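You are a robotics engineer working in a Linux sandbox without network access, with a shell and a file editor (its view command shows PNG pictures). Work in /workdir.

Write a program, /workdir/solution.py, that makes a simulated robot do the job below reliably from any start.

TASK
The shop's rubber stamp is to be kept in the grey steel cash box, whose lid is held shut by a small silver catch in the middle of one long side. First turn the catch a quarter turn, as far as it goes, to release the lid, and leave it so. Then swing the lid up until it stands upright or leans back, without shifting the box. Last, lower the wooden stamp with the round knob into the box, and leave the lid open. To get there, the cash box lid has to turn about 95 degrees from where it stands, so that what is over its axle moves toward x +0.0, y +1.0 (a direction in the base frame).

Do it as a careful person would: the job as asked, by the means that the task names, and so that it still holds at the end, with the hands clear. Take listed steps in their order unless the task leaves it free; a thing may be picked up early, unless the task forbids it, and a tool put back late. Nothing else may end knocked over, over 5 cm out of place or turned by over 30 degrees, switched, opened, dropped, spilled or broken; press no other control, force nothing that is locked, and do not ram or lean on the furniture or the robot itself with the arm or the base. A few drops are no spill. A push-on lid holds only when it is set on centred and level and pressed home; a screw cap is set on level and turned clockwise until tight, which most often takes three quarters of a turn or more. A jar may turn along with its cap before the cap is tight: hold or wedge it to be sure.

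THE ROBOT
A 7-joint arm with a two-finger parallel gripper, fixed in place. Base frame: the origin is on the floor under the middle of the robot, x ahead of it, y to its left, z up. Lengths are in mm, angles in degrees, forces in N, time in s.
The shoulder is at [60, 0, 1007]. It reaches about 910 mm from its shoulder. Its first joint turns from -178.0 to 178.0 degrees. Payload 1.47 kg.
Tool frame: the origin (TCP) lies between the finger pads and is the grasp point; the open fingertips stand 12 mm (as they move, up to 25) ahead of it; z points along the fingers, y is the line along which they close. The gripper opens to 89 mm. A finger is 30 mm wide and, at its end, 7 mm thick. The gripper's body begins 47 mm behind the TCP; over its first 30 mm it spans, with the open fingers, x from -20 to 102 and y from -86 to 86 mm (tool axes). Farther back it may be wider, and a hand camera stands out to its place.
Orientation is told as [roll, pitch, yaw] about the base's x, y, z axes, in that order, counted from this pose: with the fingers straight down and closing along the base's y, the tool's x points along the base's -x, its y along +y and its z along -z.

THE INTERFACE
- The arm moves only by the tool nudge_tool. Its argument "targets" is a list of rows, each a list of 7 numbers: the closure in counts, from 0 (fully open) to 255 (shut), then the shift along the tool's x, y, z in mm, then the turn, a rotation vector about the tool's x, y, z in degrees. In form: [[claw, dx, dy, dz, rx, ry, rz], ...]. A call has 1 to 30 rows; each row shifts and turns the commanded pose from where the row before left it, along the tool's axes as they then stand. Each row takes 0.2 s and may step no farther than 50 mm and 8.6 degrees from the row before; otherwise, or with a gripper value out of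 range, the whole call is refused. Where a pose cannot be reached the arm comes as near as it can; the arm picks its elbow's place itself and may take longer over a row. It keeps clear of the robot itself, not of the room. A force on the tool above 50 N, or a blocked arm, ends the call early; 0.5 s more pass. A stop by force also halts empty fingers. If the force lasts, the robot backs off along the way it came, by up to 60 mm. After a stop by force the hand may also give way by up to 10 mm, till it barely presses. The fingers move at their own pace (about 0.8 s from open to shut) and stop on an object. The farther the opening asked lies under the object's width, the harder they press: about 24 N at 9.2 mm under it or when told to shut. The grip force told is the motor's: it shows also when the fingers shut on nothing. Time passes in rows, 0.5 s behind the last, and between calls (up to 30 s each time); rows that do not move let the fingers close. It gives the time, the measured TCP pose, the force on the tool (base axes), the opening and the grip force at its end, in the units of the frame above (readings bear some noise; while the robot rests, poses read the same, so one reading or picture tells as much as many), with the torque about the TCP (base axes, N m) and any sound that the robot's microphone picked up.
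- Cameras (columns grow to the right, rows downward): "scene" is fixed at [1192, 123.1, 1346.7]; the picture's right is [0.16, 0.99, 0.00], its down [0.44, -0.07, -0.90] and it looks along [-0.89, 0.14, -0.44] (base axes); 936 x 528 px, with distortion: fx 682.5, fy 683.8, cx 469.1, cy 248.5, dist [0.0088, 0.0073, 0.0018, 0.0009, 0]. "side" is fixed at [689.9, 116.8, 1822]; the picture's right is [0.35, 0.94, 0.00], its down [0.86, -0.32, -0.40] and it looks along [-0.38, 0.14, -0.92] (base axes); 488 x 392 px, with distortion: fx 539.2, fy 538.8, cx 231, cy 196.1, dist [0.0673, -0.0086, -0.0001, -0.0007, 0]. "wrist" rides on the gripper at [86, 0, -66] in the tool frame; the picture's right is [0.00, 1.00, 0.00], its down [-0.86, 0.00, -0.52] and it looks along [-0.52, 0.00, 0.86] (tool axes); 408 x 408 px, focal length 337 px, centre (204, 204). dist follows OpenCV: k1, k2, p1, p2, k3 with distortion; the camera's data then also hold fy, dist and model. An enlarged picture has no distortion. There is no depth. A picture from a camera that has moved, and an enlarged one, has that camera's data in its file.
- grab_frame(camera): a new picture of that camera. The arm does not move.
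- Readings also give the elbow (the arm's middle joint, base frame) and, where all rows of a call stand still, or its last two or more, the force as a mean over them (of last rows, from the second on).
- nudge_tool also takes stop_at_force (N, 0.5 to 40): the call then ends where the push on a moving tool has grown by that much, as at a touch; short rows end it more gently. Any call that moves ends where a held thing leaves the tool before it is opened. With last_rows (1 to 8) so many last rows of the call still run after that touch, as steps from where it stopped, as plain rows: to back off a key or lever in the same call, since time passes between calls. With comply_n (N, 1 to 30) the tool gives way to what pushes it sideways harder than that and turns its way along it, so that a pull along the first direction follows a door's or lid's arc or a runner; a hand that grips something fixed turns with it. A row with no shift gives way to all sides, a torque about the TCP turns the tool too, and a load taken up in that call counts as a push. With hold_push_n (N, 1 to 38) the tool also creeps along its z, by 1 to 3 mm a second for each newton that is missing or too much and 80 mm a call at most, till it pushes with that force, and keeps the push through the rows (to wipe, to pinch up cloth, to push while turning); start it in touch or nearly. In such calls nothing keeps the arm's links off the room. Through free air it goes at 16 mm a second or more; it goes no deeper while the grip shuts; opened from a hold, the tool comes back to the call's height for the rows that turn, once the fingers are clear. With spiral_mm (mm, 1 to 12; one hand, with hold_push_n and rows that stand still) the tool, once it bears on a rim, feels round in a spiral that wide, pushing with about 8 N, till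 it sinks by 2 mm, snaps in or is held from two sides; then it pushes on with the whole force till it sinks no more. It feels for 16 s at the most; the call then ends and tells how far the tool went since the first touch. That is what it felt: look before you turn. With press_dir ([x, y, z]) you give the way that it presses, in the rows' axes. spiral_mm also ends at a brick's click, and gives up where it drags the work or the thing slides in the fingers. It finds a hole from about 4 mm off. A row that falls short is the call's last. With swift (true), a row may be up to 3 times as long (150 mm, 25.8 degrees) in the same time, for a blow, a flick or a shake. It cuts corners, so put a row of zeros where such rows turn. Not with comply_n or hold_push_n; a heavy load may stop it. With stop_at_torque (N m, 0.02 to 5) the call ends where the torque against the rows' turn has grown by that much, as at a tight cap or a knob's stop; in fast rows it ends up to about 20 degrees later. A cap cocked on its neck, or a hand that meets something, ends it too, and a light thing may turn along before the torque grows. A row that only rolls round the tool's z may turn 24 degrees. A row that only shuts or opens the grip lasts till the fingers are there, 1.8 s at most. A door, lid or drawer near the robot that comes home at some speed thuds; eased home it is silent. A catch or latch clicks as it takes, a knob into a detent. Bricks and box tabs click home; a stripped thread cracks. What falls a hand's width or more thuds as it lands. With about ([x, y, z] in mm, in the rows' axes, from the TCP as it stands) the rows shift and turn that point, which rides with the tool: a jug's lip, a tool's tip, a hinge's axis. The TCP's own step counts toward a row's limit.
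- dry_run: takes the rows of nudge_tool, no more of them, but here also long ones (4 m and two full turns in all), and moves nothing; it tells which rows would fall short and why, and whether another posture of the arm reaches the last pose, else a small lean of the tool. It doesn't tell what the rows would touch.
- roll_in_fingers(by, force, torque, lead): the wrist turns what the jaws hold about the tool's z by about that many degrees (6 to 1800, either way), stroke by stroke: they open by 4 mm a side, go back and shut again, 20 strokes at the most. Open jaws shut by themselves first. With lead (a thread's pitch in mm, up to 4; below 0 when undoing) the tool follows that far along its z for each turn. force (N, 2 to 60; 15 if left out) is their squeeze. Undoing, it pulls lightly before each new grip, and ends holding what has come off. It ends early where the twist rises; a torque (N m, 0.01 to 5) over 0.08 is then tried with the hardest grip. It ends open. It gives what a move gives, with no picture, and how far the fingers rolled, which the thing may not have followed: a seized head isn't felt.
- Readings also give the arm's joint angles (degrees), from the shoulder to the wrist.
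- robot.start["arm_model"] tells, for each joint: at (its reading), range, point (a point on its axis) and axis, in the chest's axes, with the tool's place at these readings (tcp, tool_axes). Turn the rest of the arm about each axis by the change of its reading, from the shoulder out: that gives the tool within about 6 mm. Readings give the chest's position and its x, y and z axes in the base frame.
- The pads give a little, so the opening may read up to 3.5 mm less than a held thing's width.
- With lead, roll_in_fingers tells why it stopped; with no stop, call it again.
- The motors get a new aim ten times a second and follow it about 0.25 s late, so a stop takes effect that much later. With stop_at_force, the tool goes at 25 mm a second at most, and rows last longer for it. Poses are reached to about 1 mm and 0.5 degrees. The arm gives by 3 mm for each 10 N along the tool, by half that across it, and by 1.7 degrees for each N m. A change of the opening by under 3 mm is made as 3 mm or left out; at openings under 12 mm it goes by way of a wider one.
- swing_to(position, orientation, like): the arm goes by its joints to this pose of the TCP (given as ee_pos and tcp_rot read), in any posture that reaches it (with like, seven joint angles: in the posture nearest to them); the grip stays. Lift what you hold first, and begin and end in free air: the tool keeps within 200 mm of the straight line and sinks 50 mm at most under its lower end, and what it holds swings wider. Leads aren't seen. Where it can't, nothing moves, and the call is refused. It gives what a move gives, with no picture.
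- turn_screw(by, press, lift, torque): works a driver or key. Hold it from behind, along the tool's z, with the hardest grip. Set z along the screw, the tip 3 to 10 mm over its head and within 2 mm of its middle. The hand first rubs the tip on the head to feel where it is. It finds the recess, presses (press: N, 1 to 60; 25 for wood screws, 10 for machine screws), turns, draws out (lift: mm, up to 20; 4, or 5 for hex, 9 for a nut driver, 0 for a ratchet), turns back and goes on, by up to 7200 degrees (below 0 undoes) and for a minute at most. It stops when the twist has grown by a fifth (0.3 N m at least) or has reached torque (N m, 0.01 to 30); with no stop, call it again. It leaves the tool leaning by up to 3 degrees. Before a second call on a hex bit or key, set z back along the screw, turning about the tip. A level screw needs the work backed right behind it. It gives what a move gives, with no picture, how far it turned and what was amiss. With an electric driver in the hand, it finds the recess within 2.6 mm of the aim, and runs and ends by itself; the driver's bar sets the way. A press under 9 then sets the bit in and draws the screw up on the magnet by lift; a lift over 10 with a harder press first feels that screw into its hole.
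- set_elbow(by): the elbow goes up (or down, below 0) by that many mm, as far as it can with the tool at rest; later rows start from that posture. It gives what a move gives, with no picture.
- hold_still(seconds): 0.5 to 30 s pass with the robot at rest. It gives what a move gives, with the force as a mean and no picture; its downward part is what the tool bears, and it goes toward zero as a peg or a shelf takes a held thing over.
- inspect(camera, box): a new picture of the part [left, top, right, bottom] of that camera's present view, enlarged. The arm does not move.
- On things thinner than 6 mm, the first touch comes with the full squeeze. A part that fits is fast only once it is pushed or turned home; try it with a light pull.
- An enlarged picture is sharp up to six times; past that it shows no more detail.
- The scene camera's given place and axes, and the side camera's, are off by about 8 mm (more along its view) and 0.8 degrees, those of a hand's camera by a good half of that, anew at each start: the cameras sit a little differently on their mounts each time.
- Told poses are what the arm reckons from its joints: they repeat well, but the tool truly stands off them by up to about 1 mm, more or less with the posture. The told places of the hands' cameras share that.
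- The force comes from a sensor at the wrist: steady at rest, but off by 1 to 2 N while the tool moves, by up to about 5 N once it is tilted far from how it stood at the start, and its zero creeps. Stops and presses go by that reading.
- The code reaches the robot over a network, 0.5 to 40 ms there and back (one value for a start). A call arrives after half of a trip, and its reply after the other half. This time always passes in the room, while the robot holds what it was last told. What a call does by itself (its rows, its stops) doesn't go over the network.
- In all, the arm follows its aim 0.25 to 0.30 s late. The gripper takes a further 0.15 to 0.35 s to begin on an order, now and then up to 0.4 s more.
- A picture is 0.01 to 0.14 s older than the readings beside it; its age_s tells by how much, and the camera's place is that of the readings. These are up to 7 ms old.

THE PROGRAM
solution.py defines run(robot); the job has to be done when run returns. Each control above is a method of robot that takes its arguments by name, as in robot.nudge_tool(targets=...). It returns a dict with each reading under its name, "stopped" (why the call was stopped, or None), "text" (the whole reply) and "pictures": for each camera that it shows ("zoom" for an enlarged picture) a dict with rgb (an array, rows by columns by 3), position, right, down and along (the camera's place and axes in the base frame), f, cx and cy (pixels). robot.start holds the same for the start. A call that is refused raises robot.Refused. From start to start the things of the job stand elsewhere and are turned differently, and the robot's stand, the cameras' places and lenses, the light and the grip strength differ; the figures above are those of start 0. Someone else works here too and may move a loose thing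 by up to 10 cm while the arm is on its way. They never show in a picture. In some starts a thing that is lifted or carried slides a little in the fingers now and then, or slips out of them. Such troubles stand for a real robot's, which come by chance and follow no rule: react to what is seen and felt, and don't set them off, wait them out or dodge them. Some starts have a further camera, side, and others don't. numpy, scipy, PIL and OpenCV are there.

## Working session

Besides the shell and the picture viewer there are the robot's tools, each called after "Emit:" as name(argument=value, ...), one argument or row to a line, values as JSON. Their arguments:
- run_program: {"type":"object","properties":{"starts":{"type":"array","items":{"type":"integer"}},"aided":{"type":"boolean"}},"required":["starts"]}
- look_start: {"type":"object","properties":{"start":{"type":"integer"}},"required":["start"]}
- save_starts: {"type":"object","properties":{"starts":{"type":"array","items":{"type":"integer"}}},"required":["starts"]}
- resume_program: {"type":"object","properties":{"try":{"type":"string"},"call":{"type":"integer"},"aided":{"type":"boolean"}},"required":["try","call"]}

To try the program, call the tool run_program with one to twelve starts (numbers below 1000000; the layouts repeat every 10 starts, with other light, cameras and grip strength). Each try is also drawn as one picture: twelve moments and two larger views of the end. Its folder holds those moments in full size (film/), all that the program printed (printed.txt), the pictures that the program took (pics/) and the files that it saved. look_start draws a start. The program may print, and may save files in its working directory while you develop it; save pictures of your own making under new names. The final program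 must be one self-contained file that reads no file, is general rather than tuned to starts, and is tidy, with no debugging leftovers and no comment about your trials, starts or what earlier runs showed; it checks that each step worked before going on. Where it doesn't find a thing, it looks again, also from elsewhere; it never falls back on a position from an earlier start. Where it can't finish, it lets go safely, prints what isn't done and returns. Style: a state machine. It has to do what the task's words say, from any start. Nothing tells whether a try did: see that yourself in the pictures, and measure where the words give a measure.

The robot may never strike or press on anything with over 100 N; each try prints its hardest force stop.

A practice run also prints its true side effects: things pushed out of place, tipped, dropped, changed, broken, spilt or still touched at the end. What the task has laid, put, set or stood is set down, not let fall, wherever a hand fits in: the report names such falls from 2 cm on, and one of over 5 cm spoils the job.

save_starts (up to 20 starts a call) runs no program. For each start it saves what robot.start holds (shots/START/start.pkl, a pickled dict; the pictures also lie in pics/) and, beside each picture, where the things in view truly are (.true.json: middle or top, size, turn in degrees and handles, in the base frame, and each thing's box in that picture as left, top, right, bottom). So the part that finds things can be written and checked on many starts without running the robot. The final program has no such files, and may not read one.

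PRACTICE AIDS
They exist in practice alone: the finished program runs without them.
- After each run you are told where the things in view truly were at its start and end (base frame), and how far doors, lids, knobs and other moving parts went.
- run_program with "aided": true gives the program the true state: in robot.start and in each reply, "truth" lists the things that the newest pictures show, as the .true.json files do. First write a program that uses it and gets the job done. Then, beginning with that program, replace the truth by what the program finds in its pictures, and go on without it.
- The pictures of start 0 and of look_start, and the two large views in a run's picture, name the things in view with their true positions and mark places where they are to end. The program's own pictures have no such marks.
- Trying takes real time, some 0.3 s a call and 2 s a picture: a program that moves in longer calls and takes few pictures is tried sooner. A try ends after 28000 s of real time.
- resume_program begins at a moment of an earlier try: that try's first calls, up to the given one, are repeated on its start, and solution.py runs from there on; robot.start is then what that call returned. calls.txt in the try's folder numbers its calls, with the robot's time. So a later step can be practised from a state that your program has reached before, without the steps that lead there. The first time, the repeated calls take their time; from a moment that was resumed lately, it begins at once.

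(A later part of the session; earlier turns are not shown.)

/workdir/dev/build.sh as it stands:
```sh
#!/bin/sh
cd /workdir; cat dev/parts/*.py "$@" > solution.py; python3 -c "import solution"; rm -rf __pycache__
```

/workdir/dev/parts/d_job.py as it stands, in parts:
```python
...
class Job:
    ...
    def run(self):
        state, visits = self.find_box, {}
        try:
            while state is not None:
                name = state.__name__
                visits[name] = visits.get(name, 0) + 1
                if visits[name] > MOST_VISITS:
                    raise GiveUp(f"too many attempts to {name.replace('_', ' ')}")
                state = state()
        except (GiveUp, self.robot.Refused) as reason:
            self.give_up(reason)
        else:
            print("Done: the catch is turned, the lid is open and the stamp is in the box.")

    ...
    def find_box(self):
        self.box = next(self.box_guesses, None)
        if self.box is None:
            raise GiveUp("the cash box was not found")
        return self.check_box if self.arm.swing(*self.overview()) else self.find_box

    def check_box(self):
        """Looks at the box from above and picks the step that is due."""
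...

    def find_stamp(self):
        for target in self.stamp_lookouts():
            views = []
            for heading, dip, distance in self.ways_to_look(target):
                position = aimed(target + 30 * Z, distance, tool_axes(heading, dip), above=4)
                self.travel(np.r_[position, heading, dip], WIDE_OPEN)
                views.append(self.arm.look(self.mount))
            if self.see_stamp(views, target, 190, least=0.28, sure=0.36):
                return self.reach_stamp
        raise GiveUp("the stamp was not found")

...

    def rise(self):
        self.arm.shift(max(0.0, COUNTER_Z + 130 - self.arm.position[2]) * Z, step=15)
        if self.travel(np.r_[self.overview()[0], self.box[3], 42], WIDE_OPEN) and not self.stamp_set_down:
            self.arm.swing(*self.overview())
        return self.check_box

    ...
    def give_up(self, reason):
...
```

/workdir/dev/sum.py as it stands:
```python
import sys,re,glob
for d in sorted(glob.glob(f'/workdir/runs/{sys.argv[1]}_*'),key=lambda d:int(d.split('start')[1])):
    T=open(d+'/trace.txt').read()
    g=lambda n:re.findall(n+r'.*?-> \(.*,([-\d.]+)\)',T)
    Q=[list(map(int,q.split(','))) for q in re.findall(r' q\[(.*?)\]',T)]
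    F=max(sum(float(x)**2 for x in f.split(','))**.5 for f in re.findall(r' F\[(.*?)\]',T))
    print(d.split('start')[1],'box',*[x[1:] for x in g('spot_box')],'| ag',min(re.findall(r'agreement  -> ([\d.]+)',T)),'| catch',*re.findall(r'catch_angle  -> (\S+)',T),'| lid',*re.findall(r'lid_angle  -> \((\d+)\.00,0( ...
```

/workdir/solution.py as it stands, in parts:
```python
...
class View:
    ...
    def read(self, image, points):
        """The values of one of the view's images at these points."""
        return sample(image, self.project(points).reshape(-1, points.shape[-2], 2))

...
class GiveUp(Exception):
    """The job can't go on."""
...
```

View /workdir/runs/015_start8/film.png

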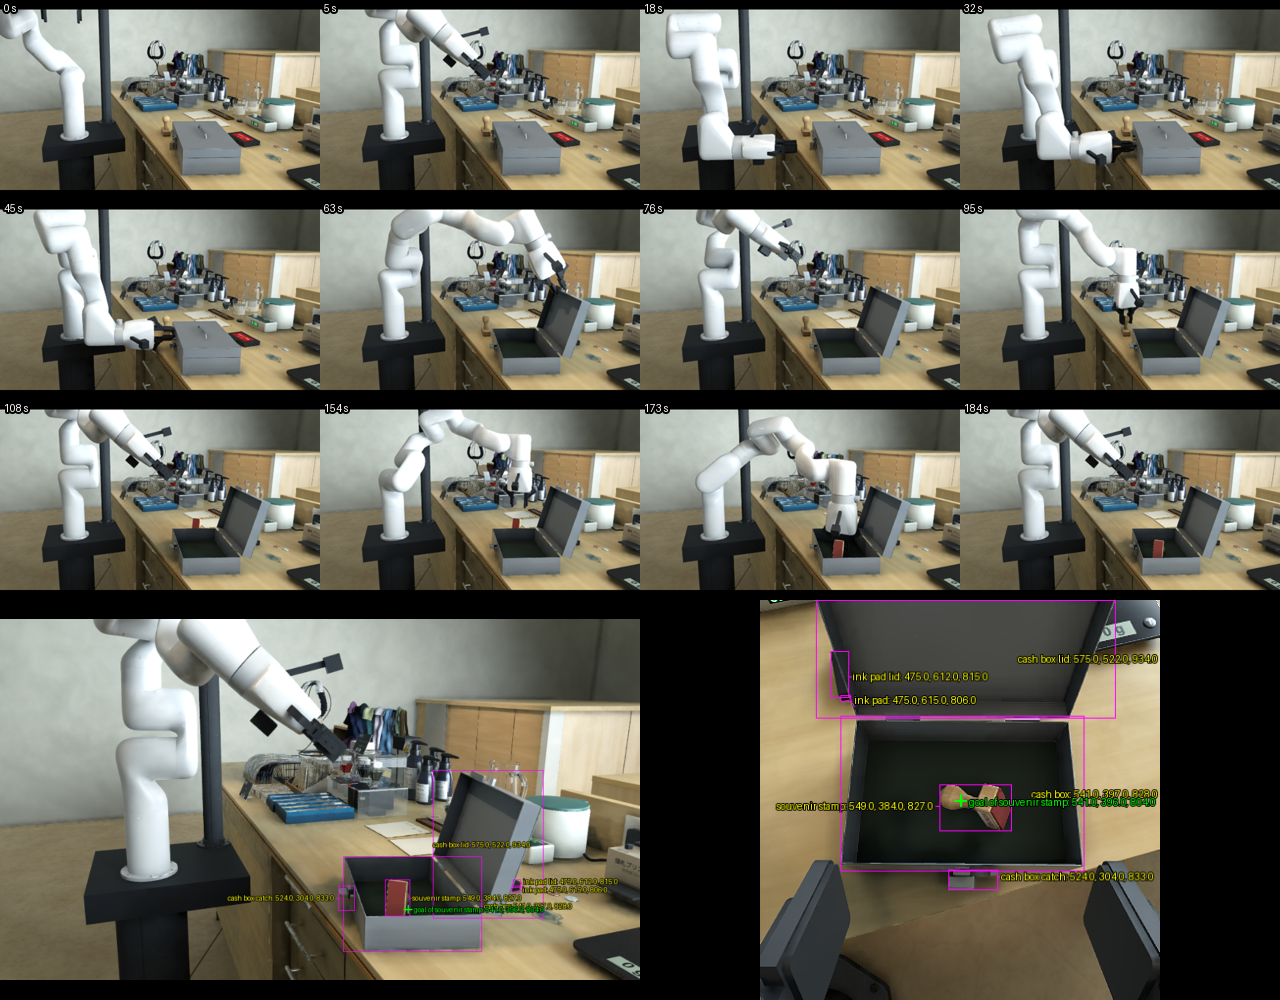

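```bash
cd /workdir && ls runs | tail -3 && python3 dev/sum.py 015 | sed -E 's/box [^|]*\| //' && sed -n '/def give_up/,$p' dev/parts/d_job.py
```

```text
015_start6
015_start7
015_start8
0 ag 0.89 | catch (0,0.44) (87,0.45) | lid 102 .24 | st .43 .48 | gr -50.0, 75.0 | q7 -154 q1 -114 F 3.8
1 ag 0.90 | catch (3,0.46) (90,0.47) | lid 103 .31 | st .47 .40 .25 .49 .43 | gr -60.0, 90.0 -140.0, 90.0 | q7 -159 q1 -30 F 3.6
2 ag 0.90 | catch (3,0.42) (90,0.47) | lid 105 .26 | st .55 .47 .28 .49 .44 | gr -50.0, 90.0 -60.0, 90.0 | q7 -146 q1 -132 F 1.8
3 ag 0.86 | catch (3,0.39) (87,0.39) | lid 105 .31 | st .41 .44 .23 .74 | gr -60.0, 90.0 | q7 -151 q1 -119 F 2.0
4 ag 0.88 | catch (0,0.43) (90,0.48) | lid 105 .27 | st .50 .39 .74 .52 | gr -70.0, 90.0 -70.0, 90.0 | q7 -159 q1 -36 F 3.8
5 ag 0.85 | catch (3,0.42) (90,0.42) | lid 103 .26 | st .50 .57 | gr -50.0, 60.0 | q7 -154 q1 -118 F 3.4
6 ag 0.87 | catch (0,0.39) (90,0.43) | lid 106 .27 | st .40 .46 .68 .65 | gr -60.0, 90.0 -80.0, 90.0 | q7 -153 q1 -84 F 6.1
7 ag 0.89 | catch (3,0.43) (90,0.49) | lid 103 .29 | st .44 .42 | gr -70.0, 90.0 | q7 -168 q1 -15 F 3.8
8 ag 0.83 | catch (0,0.43) (87,0.45) | lid 105 .29 | st .43 .41 .24 .29 .53 .45 | gr -80.0, 90.0 -130.0, 90.0 | q7 -168 q1 -101 F 8.0
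    def give_up(self, reason):
        try:
            if self.holding:
                self.lower()
                self.release()
        except self.robot.Refused as refusal:
            print(f"Could not let go: {refusal}")
        steps = (("turning the catch", self.catch_turned), ("opening the lid", self.lid_open),
                 ("setting the stamp down in the box", self.stamp_set_down and self.stamp_in_box))
        print(f"Stopped, as {reason}. Not done: {', '.join(step for step, done in steps if not done)}.")


def run(robot):
    Job(robot).run()
```

View /workdir/runs/015_start3/film.png

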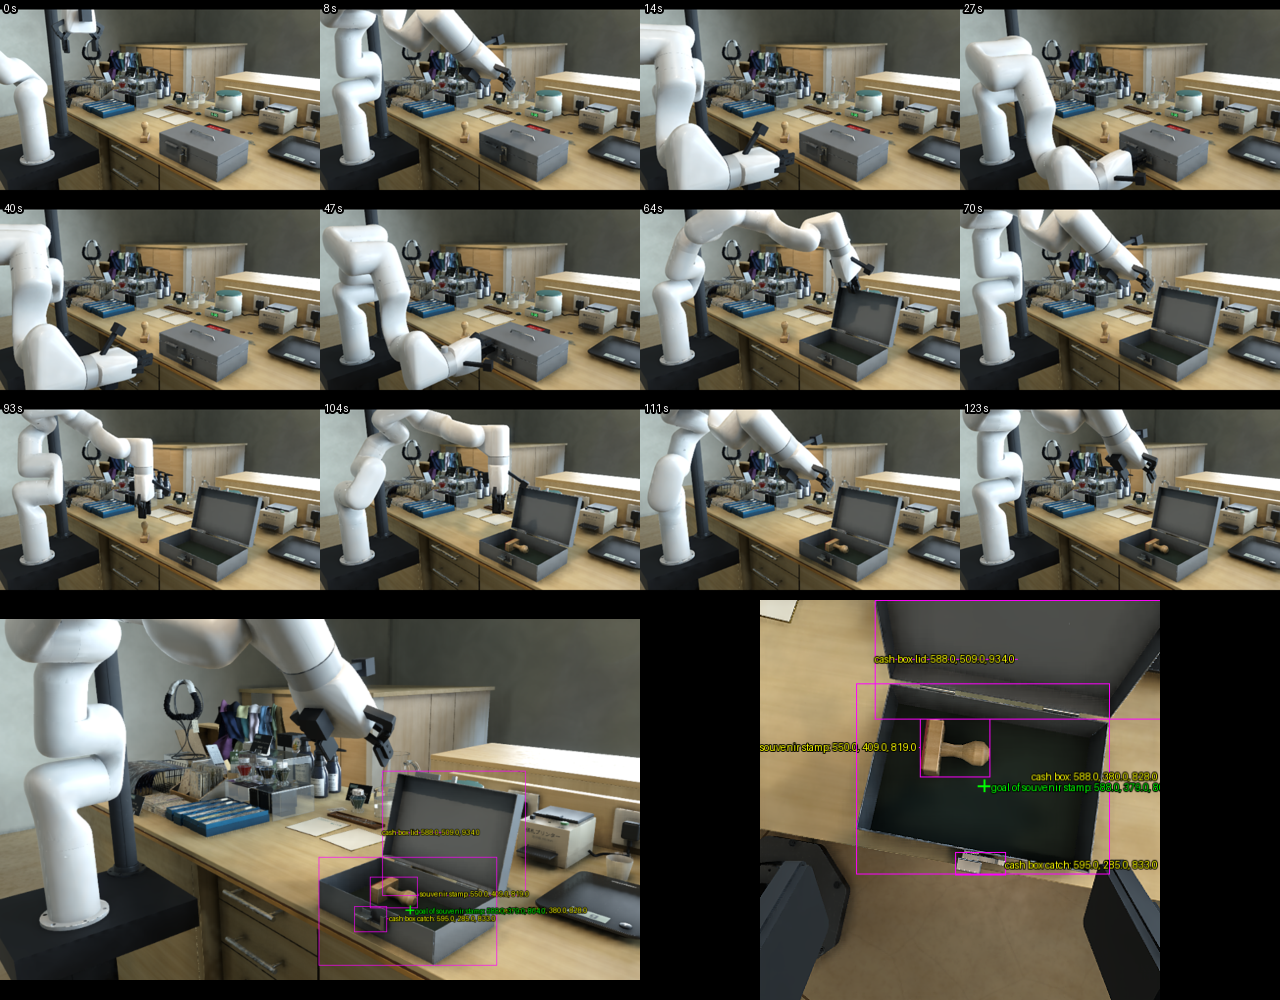

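```bash
cd /workdir && python3 - <<'E'
def sub(f,a,b):
    s=open(f).read(); assert s.count(a)==1,(f,a,s.count(a)); open(f,'w').write(s.replace(a,b))
d='dev/parts/d_job.py'
sub(d,'''    def give_up(self, reason):
''','''    def give_up(self, reason):
        """Sets down what the hand holds and tells what is left to do."""
''')
sub(d,'''        print(f"Stopped, as {reason}. Not done: {', '.join(step for step, done in steps if not done)}.")
''','''        left = [step for step, done in steps if not done] or ["the final check"]
        print(f"Stopped, as {reason}. Not done: {', '.join(left)}.")
''')
sub(d,'''GiveUp(f"too many attempts to {name.replace('_', ' ')}")''','''GiveUp(f"it took too many attempts to {name.replace('_', ' ')}")''')
sub(d,'''    def rise(self):
''','''    def rise(self):
        """Goes back to the overview, and to the elbow-up posture if there is more to do."""
''')
sub(d,'''    def find_stamp(self):
''','''    def find_stamp(self):
        """Looks at one place after another, each from two sides."""
''')
sub(d,'''            return self.check_box
        if not lining:
            self.lid_open = False''','''            return self.check_box
        if not lining:
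            self.lid_open = False''')
E
dev/build.sh; wc -l solution.py; awk 'length>110{print FILENAME":"FNR": "length}' solution.py; python3 -m pyflakes solution.py 2>&1 | head
python3 - <<'E'
import ast,re
s=open('/workdir/solution.py').read();t=ast.parse(s)
names=set()
for n in ast.walk(t):
    if isinstance(n,(ast.FunctionDef,ast.ClassDef)): names.add(n.name)
    if isinstance(n,ast.Name) and isinstance(n.ctx,ast.Store): names.add(n.id)
    if isinstance(n,ast.Attribute) and isinstance(n.ctx,ast.Store): names.add(n.attr)
print('used once:',[n for n in names if len(re.findall(r'\b'+n+r'\b',s))<2])
print('suspect:',re.findall(r'.*(?:truth|open\(|pickle|trace|debug).*',s))
E
sed -n '/the state machine/,/Putting the stamp in/p' solution.py
```

```text
939 solution.py
python3.13: No module named pyflakes
used once: []
suspect: []
# ------------------------------------------------------- the state machine

DROP_SPOT = np.array([-12.0, 0.0])         # where the knob is to end, in the box's frame
FRONT_OPENING, LIFT_OPENING, LEAN_OPENING, STAMP_OPENING = 21.0, 11.5, 24.0, 46.0
MOST_VISITS = 8


class Job:
    """Each state is a method that does one step, checks it and returns the next state."""

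    def __init__(self, robot):
        self.robot = robot
        self.arm = Arm(robot)
        self.mount = np.zeros(6)     # the wrist camera's offset from its told place
        self.box = None
        self.box_guesses = self.guess_box()
        self.catch = 0               # the catch's angle when last seen
        self.stamp, self.rest = None, "upright"
        self.stamp_in_box = False
        self.grasp = None            # the stance that grips the knob, counted from the knob
        self.holding = False
        self.catch_turned = self.lid_open = self.stamp_set_down = False

    def run(self):
        state, visits = self.find_box, {}
        try:
            while state is not None:
                name = state.__name__
                visits[name] = visits.get(name, 0) + 1
                if visits[name] > MOST_VISITS:
                    raise GiveUp(f"it took too many attempts to {name.replace('_', ' ')}")
                state = state()
        except (GiveUp, self.robot.Refused) as reason:
            self.give_up(reason)
        else:
            print("Done: the catch is turned, the lid is open and the stamp is in the box.")

    # Finding and measuring the box

    def find_box(self):
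        self.box = next(self.box_guesses, None)
        if self.box is None:
            raise GiveUp("the cash box was not found")
        return self.check_box if self.arm.swing(*self.overview()) else self.find_box

    def check_box(self):
        """Looks at the box from above and picks the step that is due."""
        view = self.arm.look_from(self.overview(), WIDE_OPEN, self.mount)
        (shut, shut_rating), (opened, open_rating) = (
            spot_box(view, block, self.box, 200) for block in (SHELL, BODY))
        if max(shut_rating, open_rating) < 0.35:
            return self.find_box
        lining, self.stamp_in_box = look_inside(view, opened)
        seen = opened if lining else shut
        moved = self.offset(seen)
        if moved > 12 or not self.catch_turned:
            self.box = seen
        if moved > 45:
            return self.check_box
        if not lining:
            self.lid_open = False
            return self.survey_box
        angle, rating = lid_angle(view, self.box)
        self.lid_open = angle > 90 and rating > 0.1
        if not self.lid_open:
            return self.check_box
        if self.stamp_in_box and self.stamp_set_down:
            return None
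        self.stamp_set_down = False
        return self.find_stamp

    def survey_box(self):
        """Measures the box, and the wrist camera's mount with it, from three sides."""
        askew = tool_axes(self.box[3] - 10, 40, 70)
        stations = [(self.overview(), WIDE_OPEN),
                    ((aimed(to_base(self.box, [0, -40, 55]), 330, askew), askew), FRONT_OPENING),
                    (self.front_view(), FRONT_OPENING)]
        views = []
        for station, opening in stations:
            view = self.arm.look_from(station, opening, self.mount)
            fit([view], spot_box(view, SHELL, self.box, 60)[0], self.mount, (8, 4, 2), calibrate=True)
            views.append(view)
        box, mount = fit(views, *solve(views, self.box, self.mount, True), (4, 2), calibrate=True)
        if min(view.agreement(box) for view in views) < 0.55:
            return self.check_box
        self.box, self.mount = box, mount
        return self.check_catch

    def check_catch(self):
        view = self.arm.look_from(self.front_view(), FRONT_OPENING, self.mount)
        box, _ = fit([view], self.box, self.mount, (8, 4, 2))
        angle, rating = catch_angle(view, box)
        if view.agreement(box) < 0.7 or rating < 0.2:
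            return self.check_box
        self.box = box
        self.catch_turned = self.catch_turned and angle > 80
        self.catch = 90 if angle > 80 else 0 if angle < 10 else angle
        return self.hook_lip if self.catch_turned else self.turn_catch

    # Opening it

    def turn_catch(self):
        """Pinches the catch's wing and rolls it, slowly at the end, until its stop is felt."""
        arm = self.arm

        def at_catch(y, roll):
            return self.at([0, y, CATCH_PIVOT[2]], 0, roll)

        if not self.box_stayed(at_catch(-175, self.catch)):
            return self.check_catch
        if self.creep_up(at_catch(-140, self.catch), at_catch(-120.5, self.catch)):
            arm.grip(0)
            if 4 < arm.width < 9 and arm.move(*at_catch(-120.5, 84), turn=6, settle=2):
                free_twist = arm.torque @ arm.axes[:, 2]
                for roll in range(87, 98):
                    arm.move(*at_catch(-120.5, roll), turn=2, settle=2)
                    self.catch_turned = free_twist - arm.torque @ arm.axes[:, 2] > 0.22
                    if self.catch_turned:
                        break
            arm.grip(FRONT_OPENING)
        arm.back_off(50, step=10)
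        return self.check_catch

    def hook_lip(self):
        """Puts a finger on either side of the lid's lip and feels whether the lid is free."""
        arm = self.arm

        def at_lip(y):
            return self.at([LIP.middle[0], y, LIP.middle[2]], 0, 90)

        if not self.box_stayed(at_lip(-215)):
            return self.check_catch
        if self.creep_up(at_lip(-135), at_lip(-112.5)):
            arm.grip(LIFT_OPENING)
            unloaded = arm.force
            lifted = arm.follow([self.lifting(angle, 0) for angle in (0, 2, 4)], settle=2)
            if lifted and np.linalg.norm(arm.force - unloaded) < 15:
                return self.swing_lid
            arm.move(*at_lip(-112.5), step=4)
            arm.grip(FRONT_OPENING)
            self.catch_turned = False
        arm.back_off(60, step=10)
        return self.check_catch

    def swing_lid(self):
        """Lifts the lip on the lower finger, then lets the lid lean back against the upper one."""
        arcs = [([self.lifting(angle, slant) for angle in range(6, 83, 2)],
                 [self.leaning(angle, slant) for angle in np.linspace(85, 106, 15)])
                for slant in range(0, 31, 5)]
        lift, lean = min(arcs, key=lambda arc: max(overreach(*pose) for part in arc for pose in part))
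        if self.arm.follow(lift):
            self.arm.grip(LEAN_OPENING)
            self.arm.follow(lean, settle=2)
        self.arm.back_off(40, step=6, opening=LEAN_OPENING + 10)
        return self.check_box

    # Putting the stamp in
```

Emit:
run_program(
  starts=[200,201,202,203,204,205,206,207,208,209,213,223],
)

```text
start 200: the program ran to its end; ended at 111 s after 57 calls; force stops 0; side effects: none; picture: runs/016_start200/film.png
truly, at the start (base frame, mm): cash box catch middle [563.0, 307.0, 844.0], turned to 0.0 degrees (shut 0.0, open 90.0); cash box lid middle [558.0, 397.0, 876.0], turned to -0.0 degrees (shut 0.0, open 105.0); souvenir stamp middle [339.0, 395.0, 839.0], turned 28.0 degrees
truly, at the end (base frame, mm): cash box catch middle [568.0, 306.0, 833.0], turned to 90.0 degrees (shut 0.0, open 90.0); cash box lid middle [559.0, 530.0, 934.0], turned to 105.0 degrees (shut 0.0, open 105.0); souvenir stamp middle [548.0, 400.0, 843.0], turned 29.0 degrees; cash box top [560.0, 400.0, 804.0], turned 0.0 degrees; cash box middle [560.0, 401.0, 828.0], turned 0.0 degrees; ink pad lid middle [475.0, 612.0, 815.0], turned to -0.0 degrees (shut 0.0, open 120.0); ink pad middle [475.0, 615.0, 806.0], turned 0.0 degrees
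truly, parts that move: cash box catch turns from 0 (shut) to 90 (open) degrees: 0 at the start, 0 to 90 on the way, 90 at the end; cash box lid turns from 0 (shut) to 105 (open) degrees: -0 at the start, -0 to 105 on the way, 105 at the end; ink pad lid turns from 0 (shut) to 120 (open) degrees: -0 at the start, -0 to -0 on the way, -0 at the end; cupboard door turns from 0 (shut) to 108 (open) degrees: 0 at the start, 0 to 0 on the way, 0 at the end; bath start key slides from 0 (shut) to 3 (open) mm: -0 at the start, -0 to -0 on the way, -0 at the end; printer power switch slides from 0 (shut) to 10 (open) mm: 0 at the start, 0 to 0 on the way, 0 at the end; bath timer dial turns from 0 (shut) to 180 (open) degrees: 0 at the start, 0 to 0 on the way, 0 at the end; print key slides from 0 (shut) to 3 (open) mm: -0 at the start, -0 to -0 on the way, -0 at the end
Done: the catch is turned, the lid is open and the stamp is in the box.

start 201: the program ran to its end; ended at 115 s after 57 calls; force stops 0; side effects: none; picture: runs/016_start201/film.png
truly, at the start (base frame, mm): cash box catch middle [513.0, 257.0, 844.0], turned to 0.0 degrees (shut 0.0, open 90.0); cash box lid middle [508.0, 347.0, 876.0], turned to -0.0 degrees (shut 0.0, open 105.0); souvenir stamp middle [246.0, 286.0, 839.0], turned 49.0 degrees
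truly, at the end (base frame, mm): cash box catch middle [519.0, 257.0, 833.0], turned to 90.0 degrees (shut 0.0, open 90.0); cash box lid middle [509.0, 480.0, 934.0], turned to 105.0 degrees (shut 0.0, open 105.0); souvenir stamp middle [498.0, 350.0, 843.0], turned 49.0 degrees; cash box top [511.0, 350.0, 804.0], turned 0.0 degrees; cash box middle [511.0, 351.0, 828.0], turned 0.0 degrees; ink pad lid middle [425.0, 562.0, 815.0], turned to -0.0 degrees (shut 0.0, open 120.0); ink pad middle [425.0, 565.0, 806.0], turned 0.0 degrees
truly, parts that move: cash box catch turns from 0 (shut) to 90 (open) degrees: 0 at the start, 0 to 90 on the way, 90 at the end; cash box lid turns from 0 (shut) to 105 (open) degrees: -0 at the start, -0 to 105 on the way, 105 at the end; ink pad lid turns from 0 (shut) to 120 (open) degrees: -0 at the start, -0 to -0 on the way, -0 at the end; cupboard door turns from 0 (shut) to 108 (open) degrees: 0 at the start, 0 to 0 on the way, 0 at the end; bath start key slides from 0 (shut) to 3 (open) mm: -0 at the start, -0 to -0 on the way, -0 at the end; printer power switch slides from 0 (shut) to 10 (open) mm: 0 at the start, 0 to 0 on the way, 0 at the end; bath timer dial turns from 0 (shut) to 180 (open) degrees: 0 at the start, 0 to 0 on the way, 0 at the end; bath lid turns from 0 (shut) to 105 (open) degrees: -0 at the start, -0 to -0 on the way, -0 at the end
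Done: the catch is turned, the lid is open and the stamp is in the box.

start 202: the program ran to its end; ended at 88 s after 52 calls; force stops 0; side effects: none; picture: runs/016_start202/film.png
truly, at the start (base frame, mm): cash box catch middle [566.0, 221.0, 844.0], turned to 0.0 degrees (shut 0.0, open 90.0); cash box lid middle [542.0, 309.0, 876.0], turned to -0.0 degrees (shut 0.0, open 105.0); souvenir stamp middle [212.0, 351.0, 839.0], turned -33.0 degrees
truly, at the end (base frame, mm): cash box catch middle [570.0, 222.0, 833.0], turned to 90.0 degrees (shut 0.0, open 90.0); cash box lid middle [514.0, 439.0, 934.0], turned to 105.0 degrees (shut 0.0, open 105.0); souvenir stamp middle [212.0, 351.0, 839.0], turned -33.0 degrees; cash box top [543.0, 312.0, 804.0], turned 12.0 degrees; cash box middle [543.0, 313.0, 828.0], turned 12.0 degrees
truly, parts that move: cash box catch turns from 0 (shut) to 90 (open) degrees: 0 at the start, 0 to 90 on the way, 90 at the end; cash box lid turns from 0 (shut) to 105 (open) degrees: -0 at the start, -0 to 105 on the way, 105 at the end; cupboard door turns from 0 (shut) to 108 (open) degrees: 0 at the start, 0 to 0 on the way, 0 at the end; ink pad lid turns from 0 (shut) to 120 (open) degrees: -0 at the start, -0 to -0 on the way, -0 at the end; bath start key slides from 0 (shut) to 3 (open) mm: -0 at the start, -0 to -0 on the way, -0 at the end; printer power switch slides from 0 (shut) to 10 (open) mm: 0 at the start, 0 to 0 on the way, 0 at the end; bath timer dial turns from 0 (shut) to 180 (open) degrees: 0 at the start, 0 to 0 on the way, 0 at the end; print key slides from 0 (shut) to 3 (open) mm: -0 at the start, -0 to -0 on the way, -0 at the end
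Stopped, as it took too many attempts to check box. Not done: opening the lid, setting the stamp down in the box.

start 203: the program ran to its end; ended at 167 s after 71 calls; force stops 0; side effects: none; picture: runs/016_start203/film.png
truly, at the start (base frame, mm): cash box catch middle [590.0, 286.0, 844.0], turned to 0.0 degrees (shut 0.0, open 90.0); cash box lid middle [586.0, 376.0, 876.0], turned to -0.0 degrees (shut 0.0, open 105.0); souvenir stamp middle [329.0, 339.0, 839.0], turned 131.0 degrees
truly, at the end (base frame, mm): cash box catch middle [596.0, 285.0, 833.0], turned to 90.0 degrees (shut 0.0, open 90.0); cash box lid middle [588.0, 509.0, 934.0], turned to 105.0 degrees (shut 0.0, open 105.0); souvenir stamp middle [595.0, 395.0, 819.0], turned 131.0 degrees; cash box top [589.0, 379.0, 804.0], turned 0.0 degrees; cash box middle [589.0, 380.0, 828.0], turned 0.0 degrees
truly, parts that move: cash box catch turns from 0 (shut) to 90 (open) degrees: 0 at the start, 0 to 90 on the way, 90 at the end; cash box lid turns from 0 (shut) to 105 (open) degrees: -0 at the start, -0 to 105 on the way, 105 at the end; ink pad lid turns from 0 (shut) to 120 (open) degrees: -0 at the start, -0 to -0 on the way, -0 at the end; cupboard door turns from 0 (shut) to 108 (open) degrees: 0 at the start, 0 to 0 on the way, 0 at the end; parcel scale tare button slides from 0 (shut) to 2 (open) mm: -0 at the start, -0 to -0 on the way, -0 at the end; printer power switch slides from 0 (shut) to 10 (open) mm: 0 at the start, 0 to 0 on the way, 0 at the end; bath start key slides from 0 (shut) to 3 (open) mm: -0 at the start, -0 to -0 on the way, -0 at the end; print key slides from 0 (shut) to 3 (open) mm: -0 at the start, -0 to -0 on the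 way, -0 at the end
Done: the catch is turned, the lid is open and the stamp is in the box.

start 204: the program ran to its end; ended at 118 s after 57 calls; force stops 0; side effects: none; picture: runs/016_start204/film.png
truly, at the start (base frame, mm): cash box catch middle [553.0, 266.0, 844.0], turned to 0.0 degrees (shut 0.0, open 90.0); cash box lid middle [560.0, 356.0, 876.0], turned to -0.0 degrees (shut 0.0, open 105.0); souvenir stamp middle [270.0, 440.0, 839.0], turned -29.0 degrees
truly, at the end (base frame, mm): cash box catch middle [556.0, 265.0, 833.0], turned to 90.0 degrees (shut 0.0, open 90.0); cash box lid middle [577.0, 488.0, 934.0], turned to 105.0 degrees (shut 0.0, open 105.0); souvenir stamp middle [551.0, 360.0, 843.0], turned -28.0 degrees; cash box top [561.0, 359.0, 804.0], turned -8.0 degrees; cash box middle [561.0, 360.0, 828.0], turned -8.0 degrees
truly, parts that move: cash box catch turns from 0 (shut) to 90 (open) degrees: 0 at the start, 0 to 90 on the way, 90 at the end; cash box lid turns from 0 (shut) to 105 (open) degrees: -0 at the start, -0 to 105 on the way, 105 at the end; ink pad lid turns from 0 (shut) to 120 (open) degrees: -0 at the start, -0 to -0 on the way, -0 at the end; cupboard door turns from 0 (shut) to 108 (open) degrees: 0 at the start, 0 to 0 on the way, 0 at the end; bath start key slides from 0 (shut) to 3 (open) mm: -0 at the start, -0 to -0 on the way, -0 at the end; printer power switch slides from 0 (shut) to 10 (open) mm: 0 at the start, 0 to 0 on the way, 0 at the end; bath timer dial turns from 0 (shut) to 180 (open) degrees: 0 at the start, 0 to 0 on the way, 0 at the end; print key slides from 0 (shut) to 3 (open) mm: -0 at the start, -0 to -0 on the way, -0 at the end
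Done: the catch is turned, the lid is open and the stamp is in the box.

start 205: the program ran to its end; ended at 118 s after 57 calls; force stops 0; side effects: none; picture: runs/016_start205/film.png
truly, at the start (base frame, mm): cash box catch middle [617.0, 294.0, 844.0], turned to 0.0 degrees (shut 0.0, open 90.0); cash box lid middle [629.0, 384.0, 876.0], turned to -0.0 degrees (shut 0.0, open 105.0); souvenir stamp middle [375.0, 332.0, 839.0], turned 84.0 degrees
truly, at the end (base frame, mm): cash box catch middle [621.0, 293.0, 833.0], turned to 90.0 degrees (shut 0.0, open 90.0); cash box lid middle [653.0, 514.0, 934.0], turned to 105.0 degrees (shut 0.0, open 105.0); souvenir stamp middle [618.0, 386.0, 843.0], turned 83.0 degrees; cash box top [631.0, 386.0, 804.0], turned -11.0 degrees; cash box middle [631.0, 387.0, 828.0], turned -11.0 degrees; ink pad lid middle [525.0, 612.0, 815.0], turned to -0.0 degrees (shut 0.0, open 120.0)
truly, parts that move: cash box catch turns from 0 (shut) to 90 (open) degrees: 0 at the start, 0 to 90 on the way, 90 at the end; cash box lid turns from 0 (shut) to 105 (open) degrees: -0 at the start, -0 to 105 on the way, 105 at the end; ink pad lid turns from 0 (shut) to 120 (open) degrees: -0 at the start, -0 to -0 on the way, -0 at the end; cupboard door turns from 0 (shut) to 108 (open) degrees: 0 at the start, 0 to 0 on the way, 0 at the end; bath start key slides from 0 (shut) to 3 (open) mm: -0 at the start, -0 to -0 on the way, -0 at the end; printer power switch slides from 0 (shut) to 10 (open) mm: 0 at the start, 0 to 0 on the way, 0 at the end; print key slides from 0 (shut) to 3 (open) mm: -0 at the start, -0 to -0 on the way, -0 at the end; bath timer dial turns from 0 (shut) to 180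 (open) degrees: 0 at the start, 0 to 0 on the way, 0 at the end
Done: the catch is turned, the lid is open and the stamp is in the box.

start 206: the program ran to its end; ended at 118 s after 57 calls; force stops 0; side effects: none; picture: runs/016_start206/film.png
truly, at the start (base frame, mm): cash box catch middle [563.0, 257.0, 844.0], turned to 0.0 degrees (shut 0.0, open 90.0); cash box lid middle [558.0, 347.0, 876.0], turned to -0.0 degrees (shut 0.0, open 105.0); souvenir stamp middle [343.0, 319.0, 839.0], turned 11.0 degrees
truly, at the end (base frame, mm): cash box catch middle [569.0, 257.0, 833.0], turned to 90.0 degrees (shut 0.0, open 90.0); cash box lid middle [559.0, 480.0, 934.0], turned to 105.0 degrees (shut 0.0, open 105.0); souvenir stamp middle [548.0, 350.0, 843.0], turned 11.0 degrees; cash box top [561.0, 350.0, 804.0], turned 0.0 degrees; cash box middle [561.0, 351.0, 828.0], turned 0.0 degrees; ink pad lid middle [475.0, 562.0, 815.0], turned to -0.0 degrees (shut 0.0, open 120.0); ink pad middle [475.0, 565.0, 806.0], turned 0.0 degrees
truly, parts that move: cash box catch turns from 0 (shut) to 90 (open) degrees: 0 at the start, 0 to 90 on the way, 90 at the end; cash box lid turns from 0 (shut) to 105 (open) degrees: -0 at the start, -0 to 105 on the way, 105 at the end; ink pad lid turns from 0 (shut) to 120 (open) degrees: -0 at the start, -0 to -0 on the way, -0 at the end; cupboard door turns from 0 (shut) to 108 (open) degrees: 0 at the start, 0 to 0 on the way, 0 at the end; parcel scale tare button slides from 0 (shut) to 2 (open) mm: -0 at the start, -0 to -0 on the way, -0 at the end; bath start key slides from 0 (shut) to 3 (open) mm: -0 at the start, -0 to -0 on the way, -0 at the end; printer power switch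 slides from 0 (shut) to 10 (open) mm: 0 at the start, 0 to 0 on the way, 0 at the end; bath timer dial turns from 0 (shut) to 180 (open) degrees: 0 at the start, 0 to 0 on the way, 0 at the end
Done: the catch is turned, the lid is open and the stamp is in the box.

start 207: the program ran to its end; ended at 118 s after 57 calls; force stops 0; side effects: none; picture: runs/016_start207/film.png
truly, at the start (base frame, mm): cash box catch middle [468.0, 368.0, 844.0], turned to 0.0 degrees (shut 0.0, open 90.0); cash box lid middle [473.0, 458.0, 876.0], turned to -0.0 degrees (shut 0.0, open 105.0); souvenir stamp middle [219.0, 460.0, 839.0], turned -17.0 degrees; cash box middle [475.0, 462.0, 828.0], turned -6.0 degrees
truly, at the end (base frame, mm): cash box catch middle [473.0, 367.0, 833.0], turned to 90.0 degrees (shut 0.0, open 90.0); cash box lid middle [488.0, 591.0, 934.0], turned to 105.0 degrees (shut 0.0, open 105.0); souvenir stamp middle [464.0, 462.0, 843.0], turned -17.0 degrees; cash box top [475.0, 461.0, 804.0], turned -6.0 degrees; cash box middle [475.0, 462.0, 828.0], turned -6.0 degrees; ink pad lid middle [425.0, 662.0, 815.0], turned to -0.0 degrees (shut 0.0, open 120.0); ink pad middle [425.0, 665.0, 806.0], turned 0.0 degrees
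truly, parts that move: cash box catch turns from 0 (shut) to 90 (open) degrees: 0 at the start, 0 to 90 on the way, 90 at the end; cash box lid turns from 0 (shut) to 105 (open) degrees: -0 at the start, -0 to 105 on the way, 105 at the end; ink pad lid turns from 0 (shut) to 120 (open) degrees: -0 at the start, -0 to -0 on the way, -0 at the end; cupboard door turns from 0 (shut) to 108 (open) degrees: 0 at the start, 0 to 0 on the way, 0 at the end; top stock unit drawer slides from 0 (shut) to 515 (open) mm: 0 at the start, 0 to 0 on the way, 0 at the end; bath start key slides from 0 (shut) to 3 (open) mm: -0 at the start, -0 to -0 on the way, -0 at the end; bath timer dial turns from 0 (shut) to 180 (open) degrees: 0 at the start, 0 to 0 on the way, 0 at the end; printer power switch slides from 0 (shut) to 10 (open) mm: 0 at the start, 0 to 0 on the way, 0 at the end
Done: the catch is turned, the lid is open and the stamp is in the box.

start 208: the program ran to its end; ended at 126 s after 61 calls; force stops 0; side effects: none; picture: runs/016_start208/film.png
truly, at the start (base frame, mm): cash box catch middle [519.0, 305.0, 844.0], turned to 0.0 degrees (shut 0.0, open 90.0); cash box lid middle [539.0, 394.0, 876.0], turned to -0.0 degrees (shut 0.0, open 105.0); souvenir stamp middle [312.0, 356.0, 839.0], turned -10.0 degrees
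truly, at the end (base frame, mm): cash box catch middle [523.0, 304.0, 833.0], turned to 90.0 degrees (shut 0.0, open 90.0); cash box lid middle [575.0, 522.0, 934.0], turned to 105.0 degrees (shut 0.0, open 105.0); souvenir stamp middle [530.0, 400.0, 843.0], turned -10.0 degrees; cash box top [541.0, 396.0, 804.0], turned -16.0 degrees; cash box middle [541.0, 397.0, 828.0], turned -16.0 degrees; ink pad lid middle [475.0, 612.0, 815.0], turned to -0.0 degrees (shut 0.0, open 120.0); ink pad middle [475.0, 615.0, 806.0], turned 0.0 degrees
truly, parts that move: cash box catch turns from 0 (shut) to 90 (open) degrees: 0 at the start, 0 to 90 on the way, 90 at the end; cash box lid turns from 0 (shut) to 105 (open) degrees: -0 at the start, -0 to 105 on the way, 105 at the end; ink pad lid turns from 0 (shut) to 120 (open) degrees: -0 at the start, -0 to -0 on the way, -0 at the end; cupboard door turns from 0 (shut) to 108 (open) degrees: 0 at the start, 0 to 0 on the way, 0 at the end; top stock unit drawer slides from 0 (shut) to 515 (open) mm: 0 at the start, 0 to 0 on the way, 0 at the end; bath start key slides from 0 (shut) to 3 (open) mm: -0 at the start, -0 to -0 on the way, -0 at the end; bath timer dial turns from 0 (shut) to 180 (open) degrees: 0 at the start, 0 to 0 on the way, 0 at the end; printer power switch slides from 0 (shut) to 10 (open) mm: 0 at the start, 0 to 0 on the way, 0 at the end
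Done: the catch is turned, the lid is open and the stamp is in the box.

start 209: the program ran to its end; ended at 120 s after 59 calls; force stops 0; side effects: none; picture: runs/016_start209/film.png
truly, at the start (base frame, mm): cash box catch middle [563.0, 257.0, 844.0], turned to 0.0 degrees (shut 0.0, open 90.0); cash box lid middle [558.0, 347.0, 876.0], turned to -0.0 degrees (shut 0.0, open 105.0); souvenir stamp middle [260.0, 286.0, 839.0], turned -104.0 degrees
truly, at the end (base frame, mm): cash box catch middle [567.0, 257.0, 833.0], turned to 90.0 degrees (shut 0.0, open 90.0); cash box lid middle [558.0, 480.0, 934.0], turned to 105.0 degrees (shut 0.0, open 105.0); souvenir stamp middle [549.0, 349.0, 843.0], turned -104.0 degrees; cash box top [560.0, 350.0, 804.0], turned 0.0 degrees; cash box middle [560.0, 351.0, 828.0], turned 0.0 degrees; ink pad lid middle [475.0, 562.0, 815.0], turned to -0.0 degrees (shut 0.0, open 120.0); ink pad middle [475.0, 565.0, 806.0], turned 0.0 degrees
truly, parts that move: cash box catch turns from 0 (shut) to 90 (open) degrees: 0 at the start, 0 to 90 on the way, 90 at the end; cash box lid turns from 0 (shut) to 105 (open) degrees: -0 at the start, -0 to 105 on the way, 105 at the end; ink pad lid turns from 0 (shut) to 120 (open) degrees: -0 at the start, -0 to -0 on the way, -0 at the end; cupboard door turns from 0 (shut) to 108 (open) degrees: 0 at the start, 0 to 0 on the way, 0 at the end; parcel scale tare button slides from 0 (shut) to 2 (open) mm: -0 at the start, -0 to -0 on the way, -0 at the end; bath start key slides from 0 (shut) to 3 (open) mm: -0 at the start, -0 to -0 on the way, -0 at the end; printer power switch slides from 0 (shut) to 10 (open) mm: 0 at the start, 0 to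 0 on the way, 0 at the end; bath timer dial turns from 0 (shut) to 180 (open) degrees: 0 at the start, 0 to 0 on the way, 0 at the end
Done: the catch is turned, the lid is open and the stamp is in the box.

start 213: the program ran to its end; ended at 114 s after 57 calls; force stops 0; side effects: none; picture: runs/016_start213/film.png
truly, at the start (base frame, mm): cash box catch middle [590.0, 286.0, 844.0], turned to 0.0 degrees (shut 0.0, open 90.0); cash box lid middle [586.0, 376.0, 876.0], turned to -0.0 degrees (shut 0.0, open 105.0); souvenir stamp middle [329.0, 339.0, 839.0], turned 131.0 degrees
truly, at the end (base frame, mm): cash box catch middle [596.0, 286.0, 833.0], turned to 90.0 degrees (shut 0.0, open 90.0); cash box lid middle [588.0, 509.0, 934.0], turned to 105.0 degrees (shut 0.0, open 105.0); souvenir stamp middle [578.0, 382.0, 843.0], turned 130.0 degrees; cash box top [588.0, 379.0, 804.0], turned 0.0 degrees; cash box middle [588.0, 380.0, 828.0], turned 0.0 degrees
truly, parts that move: cash box catch turns from 0 (shut) to 90 (open) degrees: 0 at the start, 0 to 90 on the way, 90 at the end; cash box lid turns from 0 (shut) to 105 (open) degrees: -0 at the start, -0 to 105 on the way, 105 at the end; cupboard door turns from 0 (shut) to 108 (open) degrees: 0 at the start, 0 to 0 on the way, 0 at the end; ink pad lid turns from 0 (shut) to 120 (open) degrees: -0 at the start, -0 to -0 on the way, -0 at the end; parcel scale tare button slides from 0 (shut) to 2 (open) mm: -0 at the start, -0 to -0 on the way, -0 at the end; printer power switch slides from 0 (shut) to 10 (open) mm: 0 at the start, 0 to 0 on the way, 0 at the end; bath start key slides from 0 (shut) to 3 (open) mm: -0 at the start, -0 to -0 on the way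, -0 at the end; print key slides from 0 (shut) to 3 (open) mm: -0 at the start, -0 to -0 on the way, -0 at the end
Done: the catch is turned, the lid is open and the stamp is in the box.

start 223: the program ran to its end; ended at 116 s after 57 calls; force stops 0; side effects: none; picture: runs/016_start223/film.png
truly, at the start (base frame, mm): cash box catch middle [590.0, 286.0, 844.0], turned to 0.0 degrees (shut 0.0, open 90.0); cash box lid middle [586.0, 376.0, 876.0], turned to -0.0 degrees (shut 0.0, open 105.0); souvenir stamp middle [329.0, 339.0, 839.0], turned 131.0 degrees
truly, at the end (base frame, mm): cash box catch middle [595.0, 285.0, 833.0], turned to 90.0 degrees (shut 0.0, open 90.0); cash box lid middle [588.0, 509.0, 934.0], turned to 105.0 degrees (shut 0.0, open 105.0); souvenir stamp middle [575.0, 380.0, 843.0], turned 131.0 degrees; cash box top [588.0, 379.0, 804.0], turned -1.0 degrees; cash box middle [588.0, 380.0, 828.0], turned -1.0 degrees
truly, parts that move: cash box catch turns from 0 (shut) to 90 (open) degrees: 0 at the start, 0 to 90 on the way, 90 at the end; cash box lid turns from 0 (shut) to 105 (open) degrees: -0 at the start, -0 to 105 on the way, 105 at the end; cupboard door turns from 0 (shut) to 108 (open) degrees: 0 at the start, 0 to 0 on the way, 0 at the end; ink pad lid turns from 0 (shut) to 120 (open) degrees: -0 at the start, -0 to -0 on the way, -0 at the end; parcel scale tare button slides from 0 (shut) to 2 (open) mm: -0 at the start, -0 to -0 on the way, -0 at the end; printer power switch slides from 0 (shut) to 10 (open) mm: 0 at the start, 0 to 0 on the way, 0 at the end; bath start key slides from 0 (shut) to 3 (open) mm: -0 at the start, -0 to -0 on the way, -0 at the end; print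 key slides from 0 (shut) to 3 (open) mm: -0 at the start, -0 to -0 on the way, -0 at the end
Done: the catch is turned, the lid is open and the stamp is in the box.
```

```bash
cd /workdir && ls runs/016_start202/pics | tr '\n' ' '; echo; cat runs/016_start202/pics/$(ls runs/016_start202/pics | grep json | tail -1); echo; for s in 200 202 208 209; do echo $s $(awk '{printf "%s", substr($4,1,1)}' runs/016_start$s/calls.txt); done; cat dev/lib.py
```

```text
000_scene.json 000_scene.png 000_side.json 000_side.png 000_wrist.json 000_wrist.png 001_scene.json 001_scene.png 005_wrist.json 005_wrist.png 007_wrist.json 007_wrist.png 010_wrist.json 010_wrist.png 012_wrist.json 012_wrist.png 014_wrist.json 014_wrist.png 017_wrist.json 017_wrist.png 033_wrist.json 033_wrist.png 035_wrist.json 035_wrist.png 050_wrist.json 050_wrist.png 052_wrist.json 052_wrist.png 055_wrist.json 055_wrist.png 057_wrist.json 057_wrist.png 060_wrist.json 060_wrist.png 062_wrist.json 062_wrist.png 065_wrist.json 065_wrist.png 
{"position": [567.3, 199.9, 1187.7], "right": [0.9778, 0.2096, -0.0003], "down": [0.2004, -0.9358, -0.2901], "along": [-0.0611, 0.2836, -0.957], "f": 337.0, "cx": 204.0, "cy": 204.0, "age_s": 0.027}
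200 gsngngngngngngnnnnnnnnnnnngngnnnnnnnnnngngngngnnnnnnnnnng
202 gsngngngngngngnnnnnnnnnnnngngnnnnnnnnnngngngngngngng
208 gsngngngngngngnnnnnnnnnnnngngnnnnnnnnnngngngngngngnnnnnnnnnng
209 gsngngngngngngngnnnnnnnnnnnngngnnnnnnnnnngngngngnnnnnnnnnng
import glob,pickle,time,sys,json
for f in sorted(glob.glob('/workdir/dev/parts/*.py')): exec(compile(open(f).read(),f,'exec'))
np.set_printoptions(precision=2,suppress=True,linewidth=200)
def truthbox(t):
    T={x['name']:x for x in t};c,l=np.array(T['cash box catch']['pivot']),np.array(T['cash box lid']['pivot'])
    d=l-c; yaw=np.degrees(np.arctan2(-d[0],d[1])); return np.r_[c-rot(Z,yaw)@[0,-90,36],yaw]
def truthstamp(t): return [x for x in t if 'souv' in x['name']][0]
def load(s,run='009'): return pickle.load(open(f'/workdir/runs/{run}_start{s}/log.pkl','rb'))
def draw(view,rows,pose,k=2):
    im=cv2.resize(np.ascontiguousarray(view.picture['rgb'][...,::-1]),None,fx=k,fy=k,interpolation=cv2.INTER_CUBIC)
    im[cv2.resize(view.usable,None,fx=k,fy=k)<.5,0]=160
    px,n=view.normals(pose,rows)
    for p,t in zip((px+.5)*k-.5,n[:,::-1]*[1,-1]):
        cv2.line(im,tuple(((p-2*t)*16).astype(int).tolist()),tuple(((p+2*t)*16).astype(int).tolist()),(0,0,255),1,cv2.LINE_AA,4)
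    return im
def mont(ims,cols,f='/workdir/dev/g.png'):
    ims=ims+[ims[0]*0]*(-len(ims)%cols)
    G=np.vstack([np.hstack(ims[i:i+cols]) for i in range(0,len(ims),cols)]);s=min(1,1900/max(G.shape))
    cv2.imwrite(f,cv2.resize(G,None,fx=s,fy=s,interpolation=cv2.INTER_AREA))
def covers(l):
    tip=np.interp(l['w'],[35,50,89],[24.7,22.5,12])
    return [np.array(list(product((-18,20),(sd*(l['w']/2-4),sd*(l['w']/2+22)),(-40,tip+4))))@l['R'].T+l['p'] for sd in(-1,1)]
```

View /workdir/runs/016_start202/film.png

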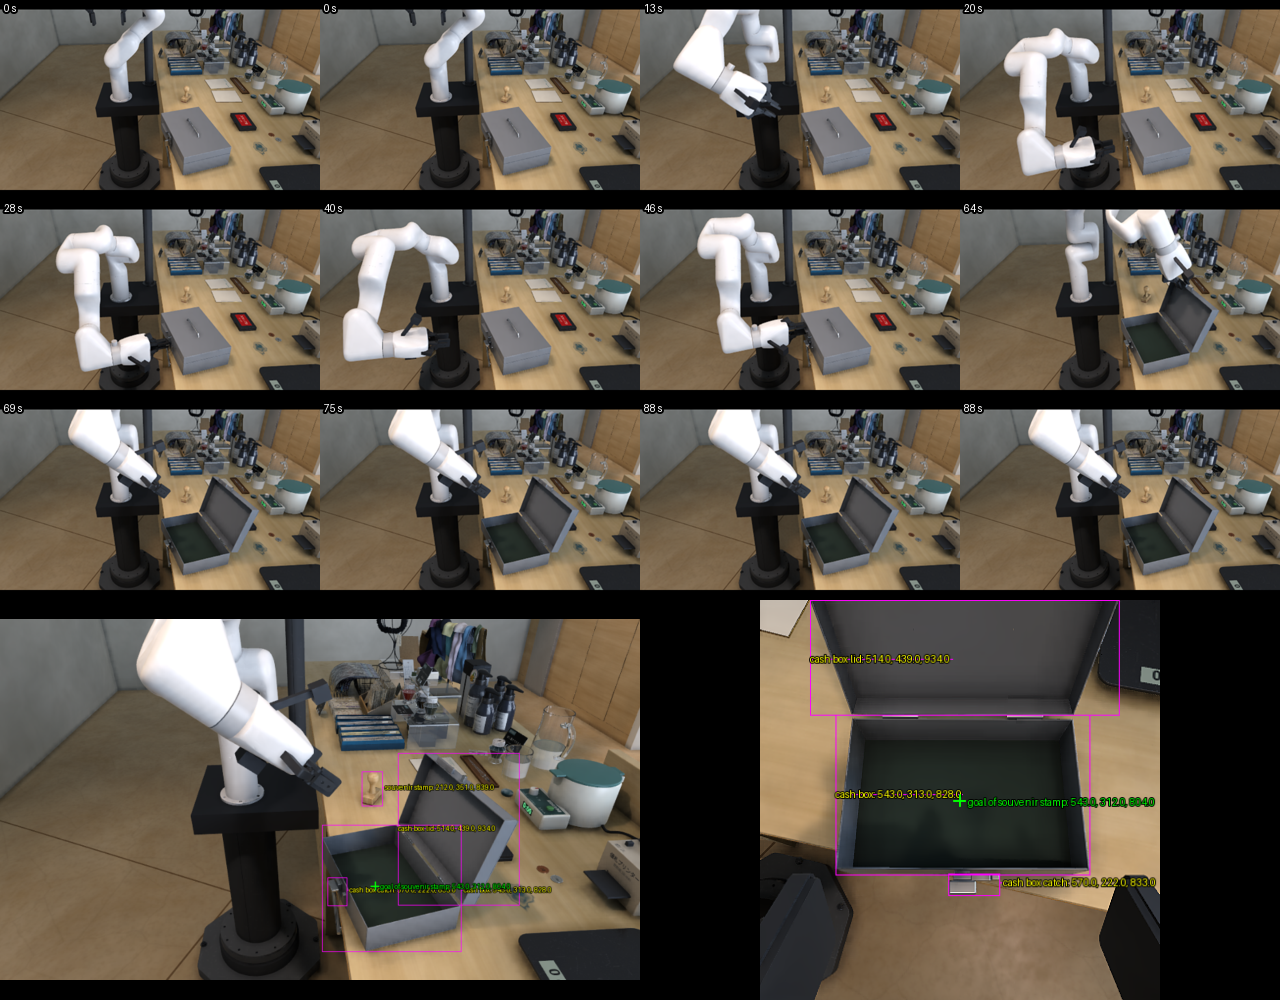

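```bash
cd /workdir && dev/build.sh dev/trace_part.py
```

```text
(no output)
```

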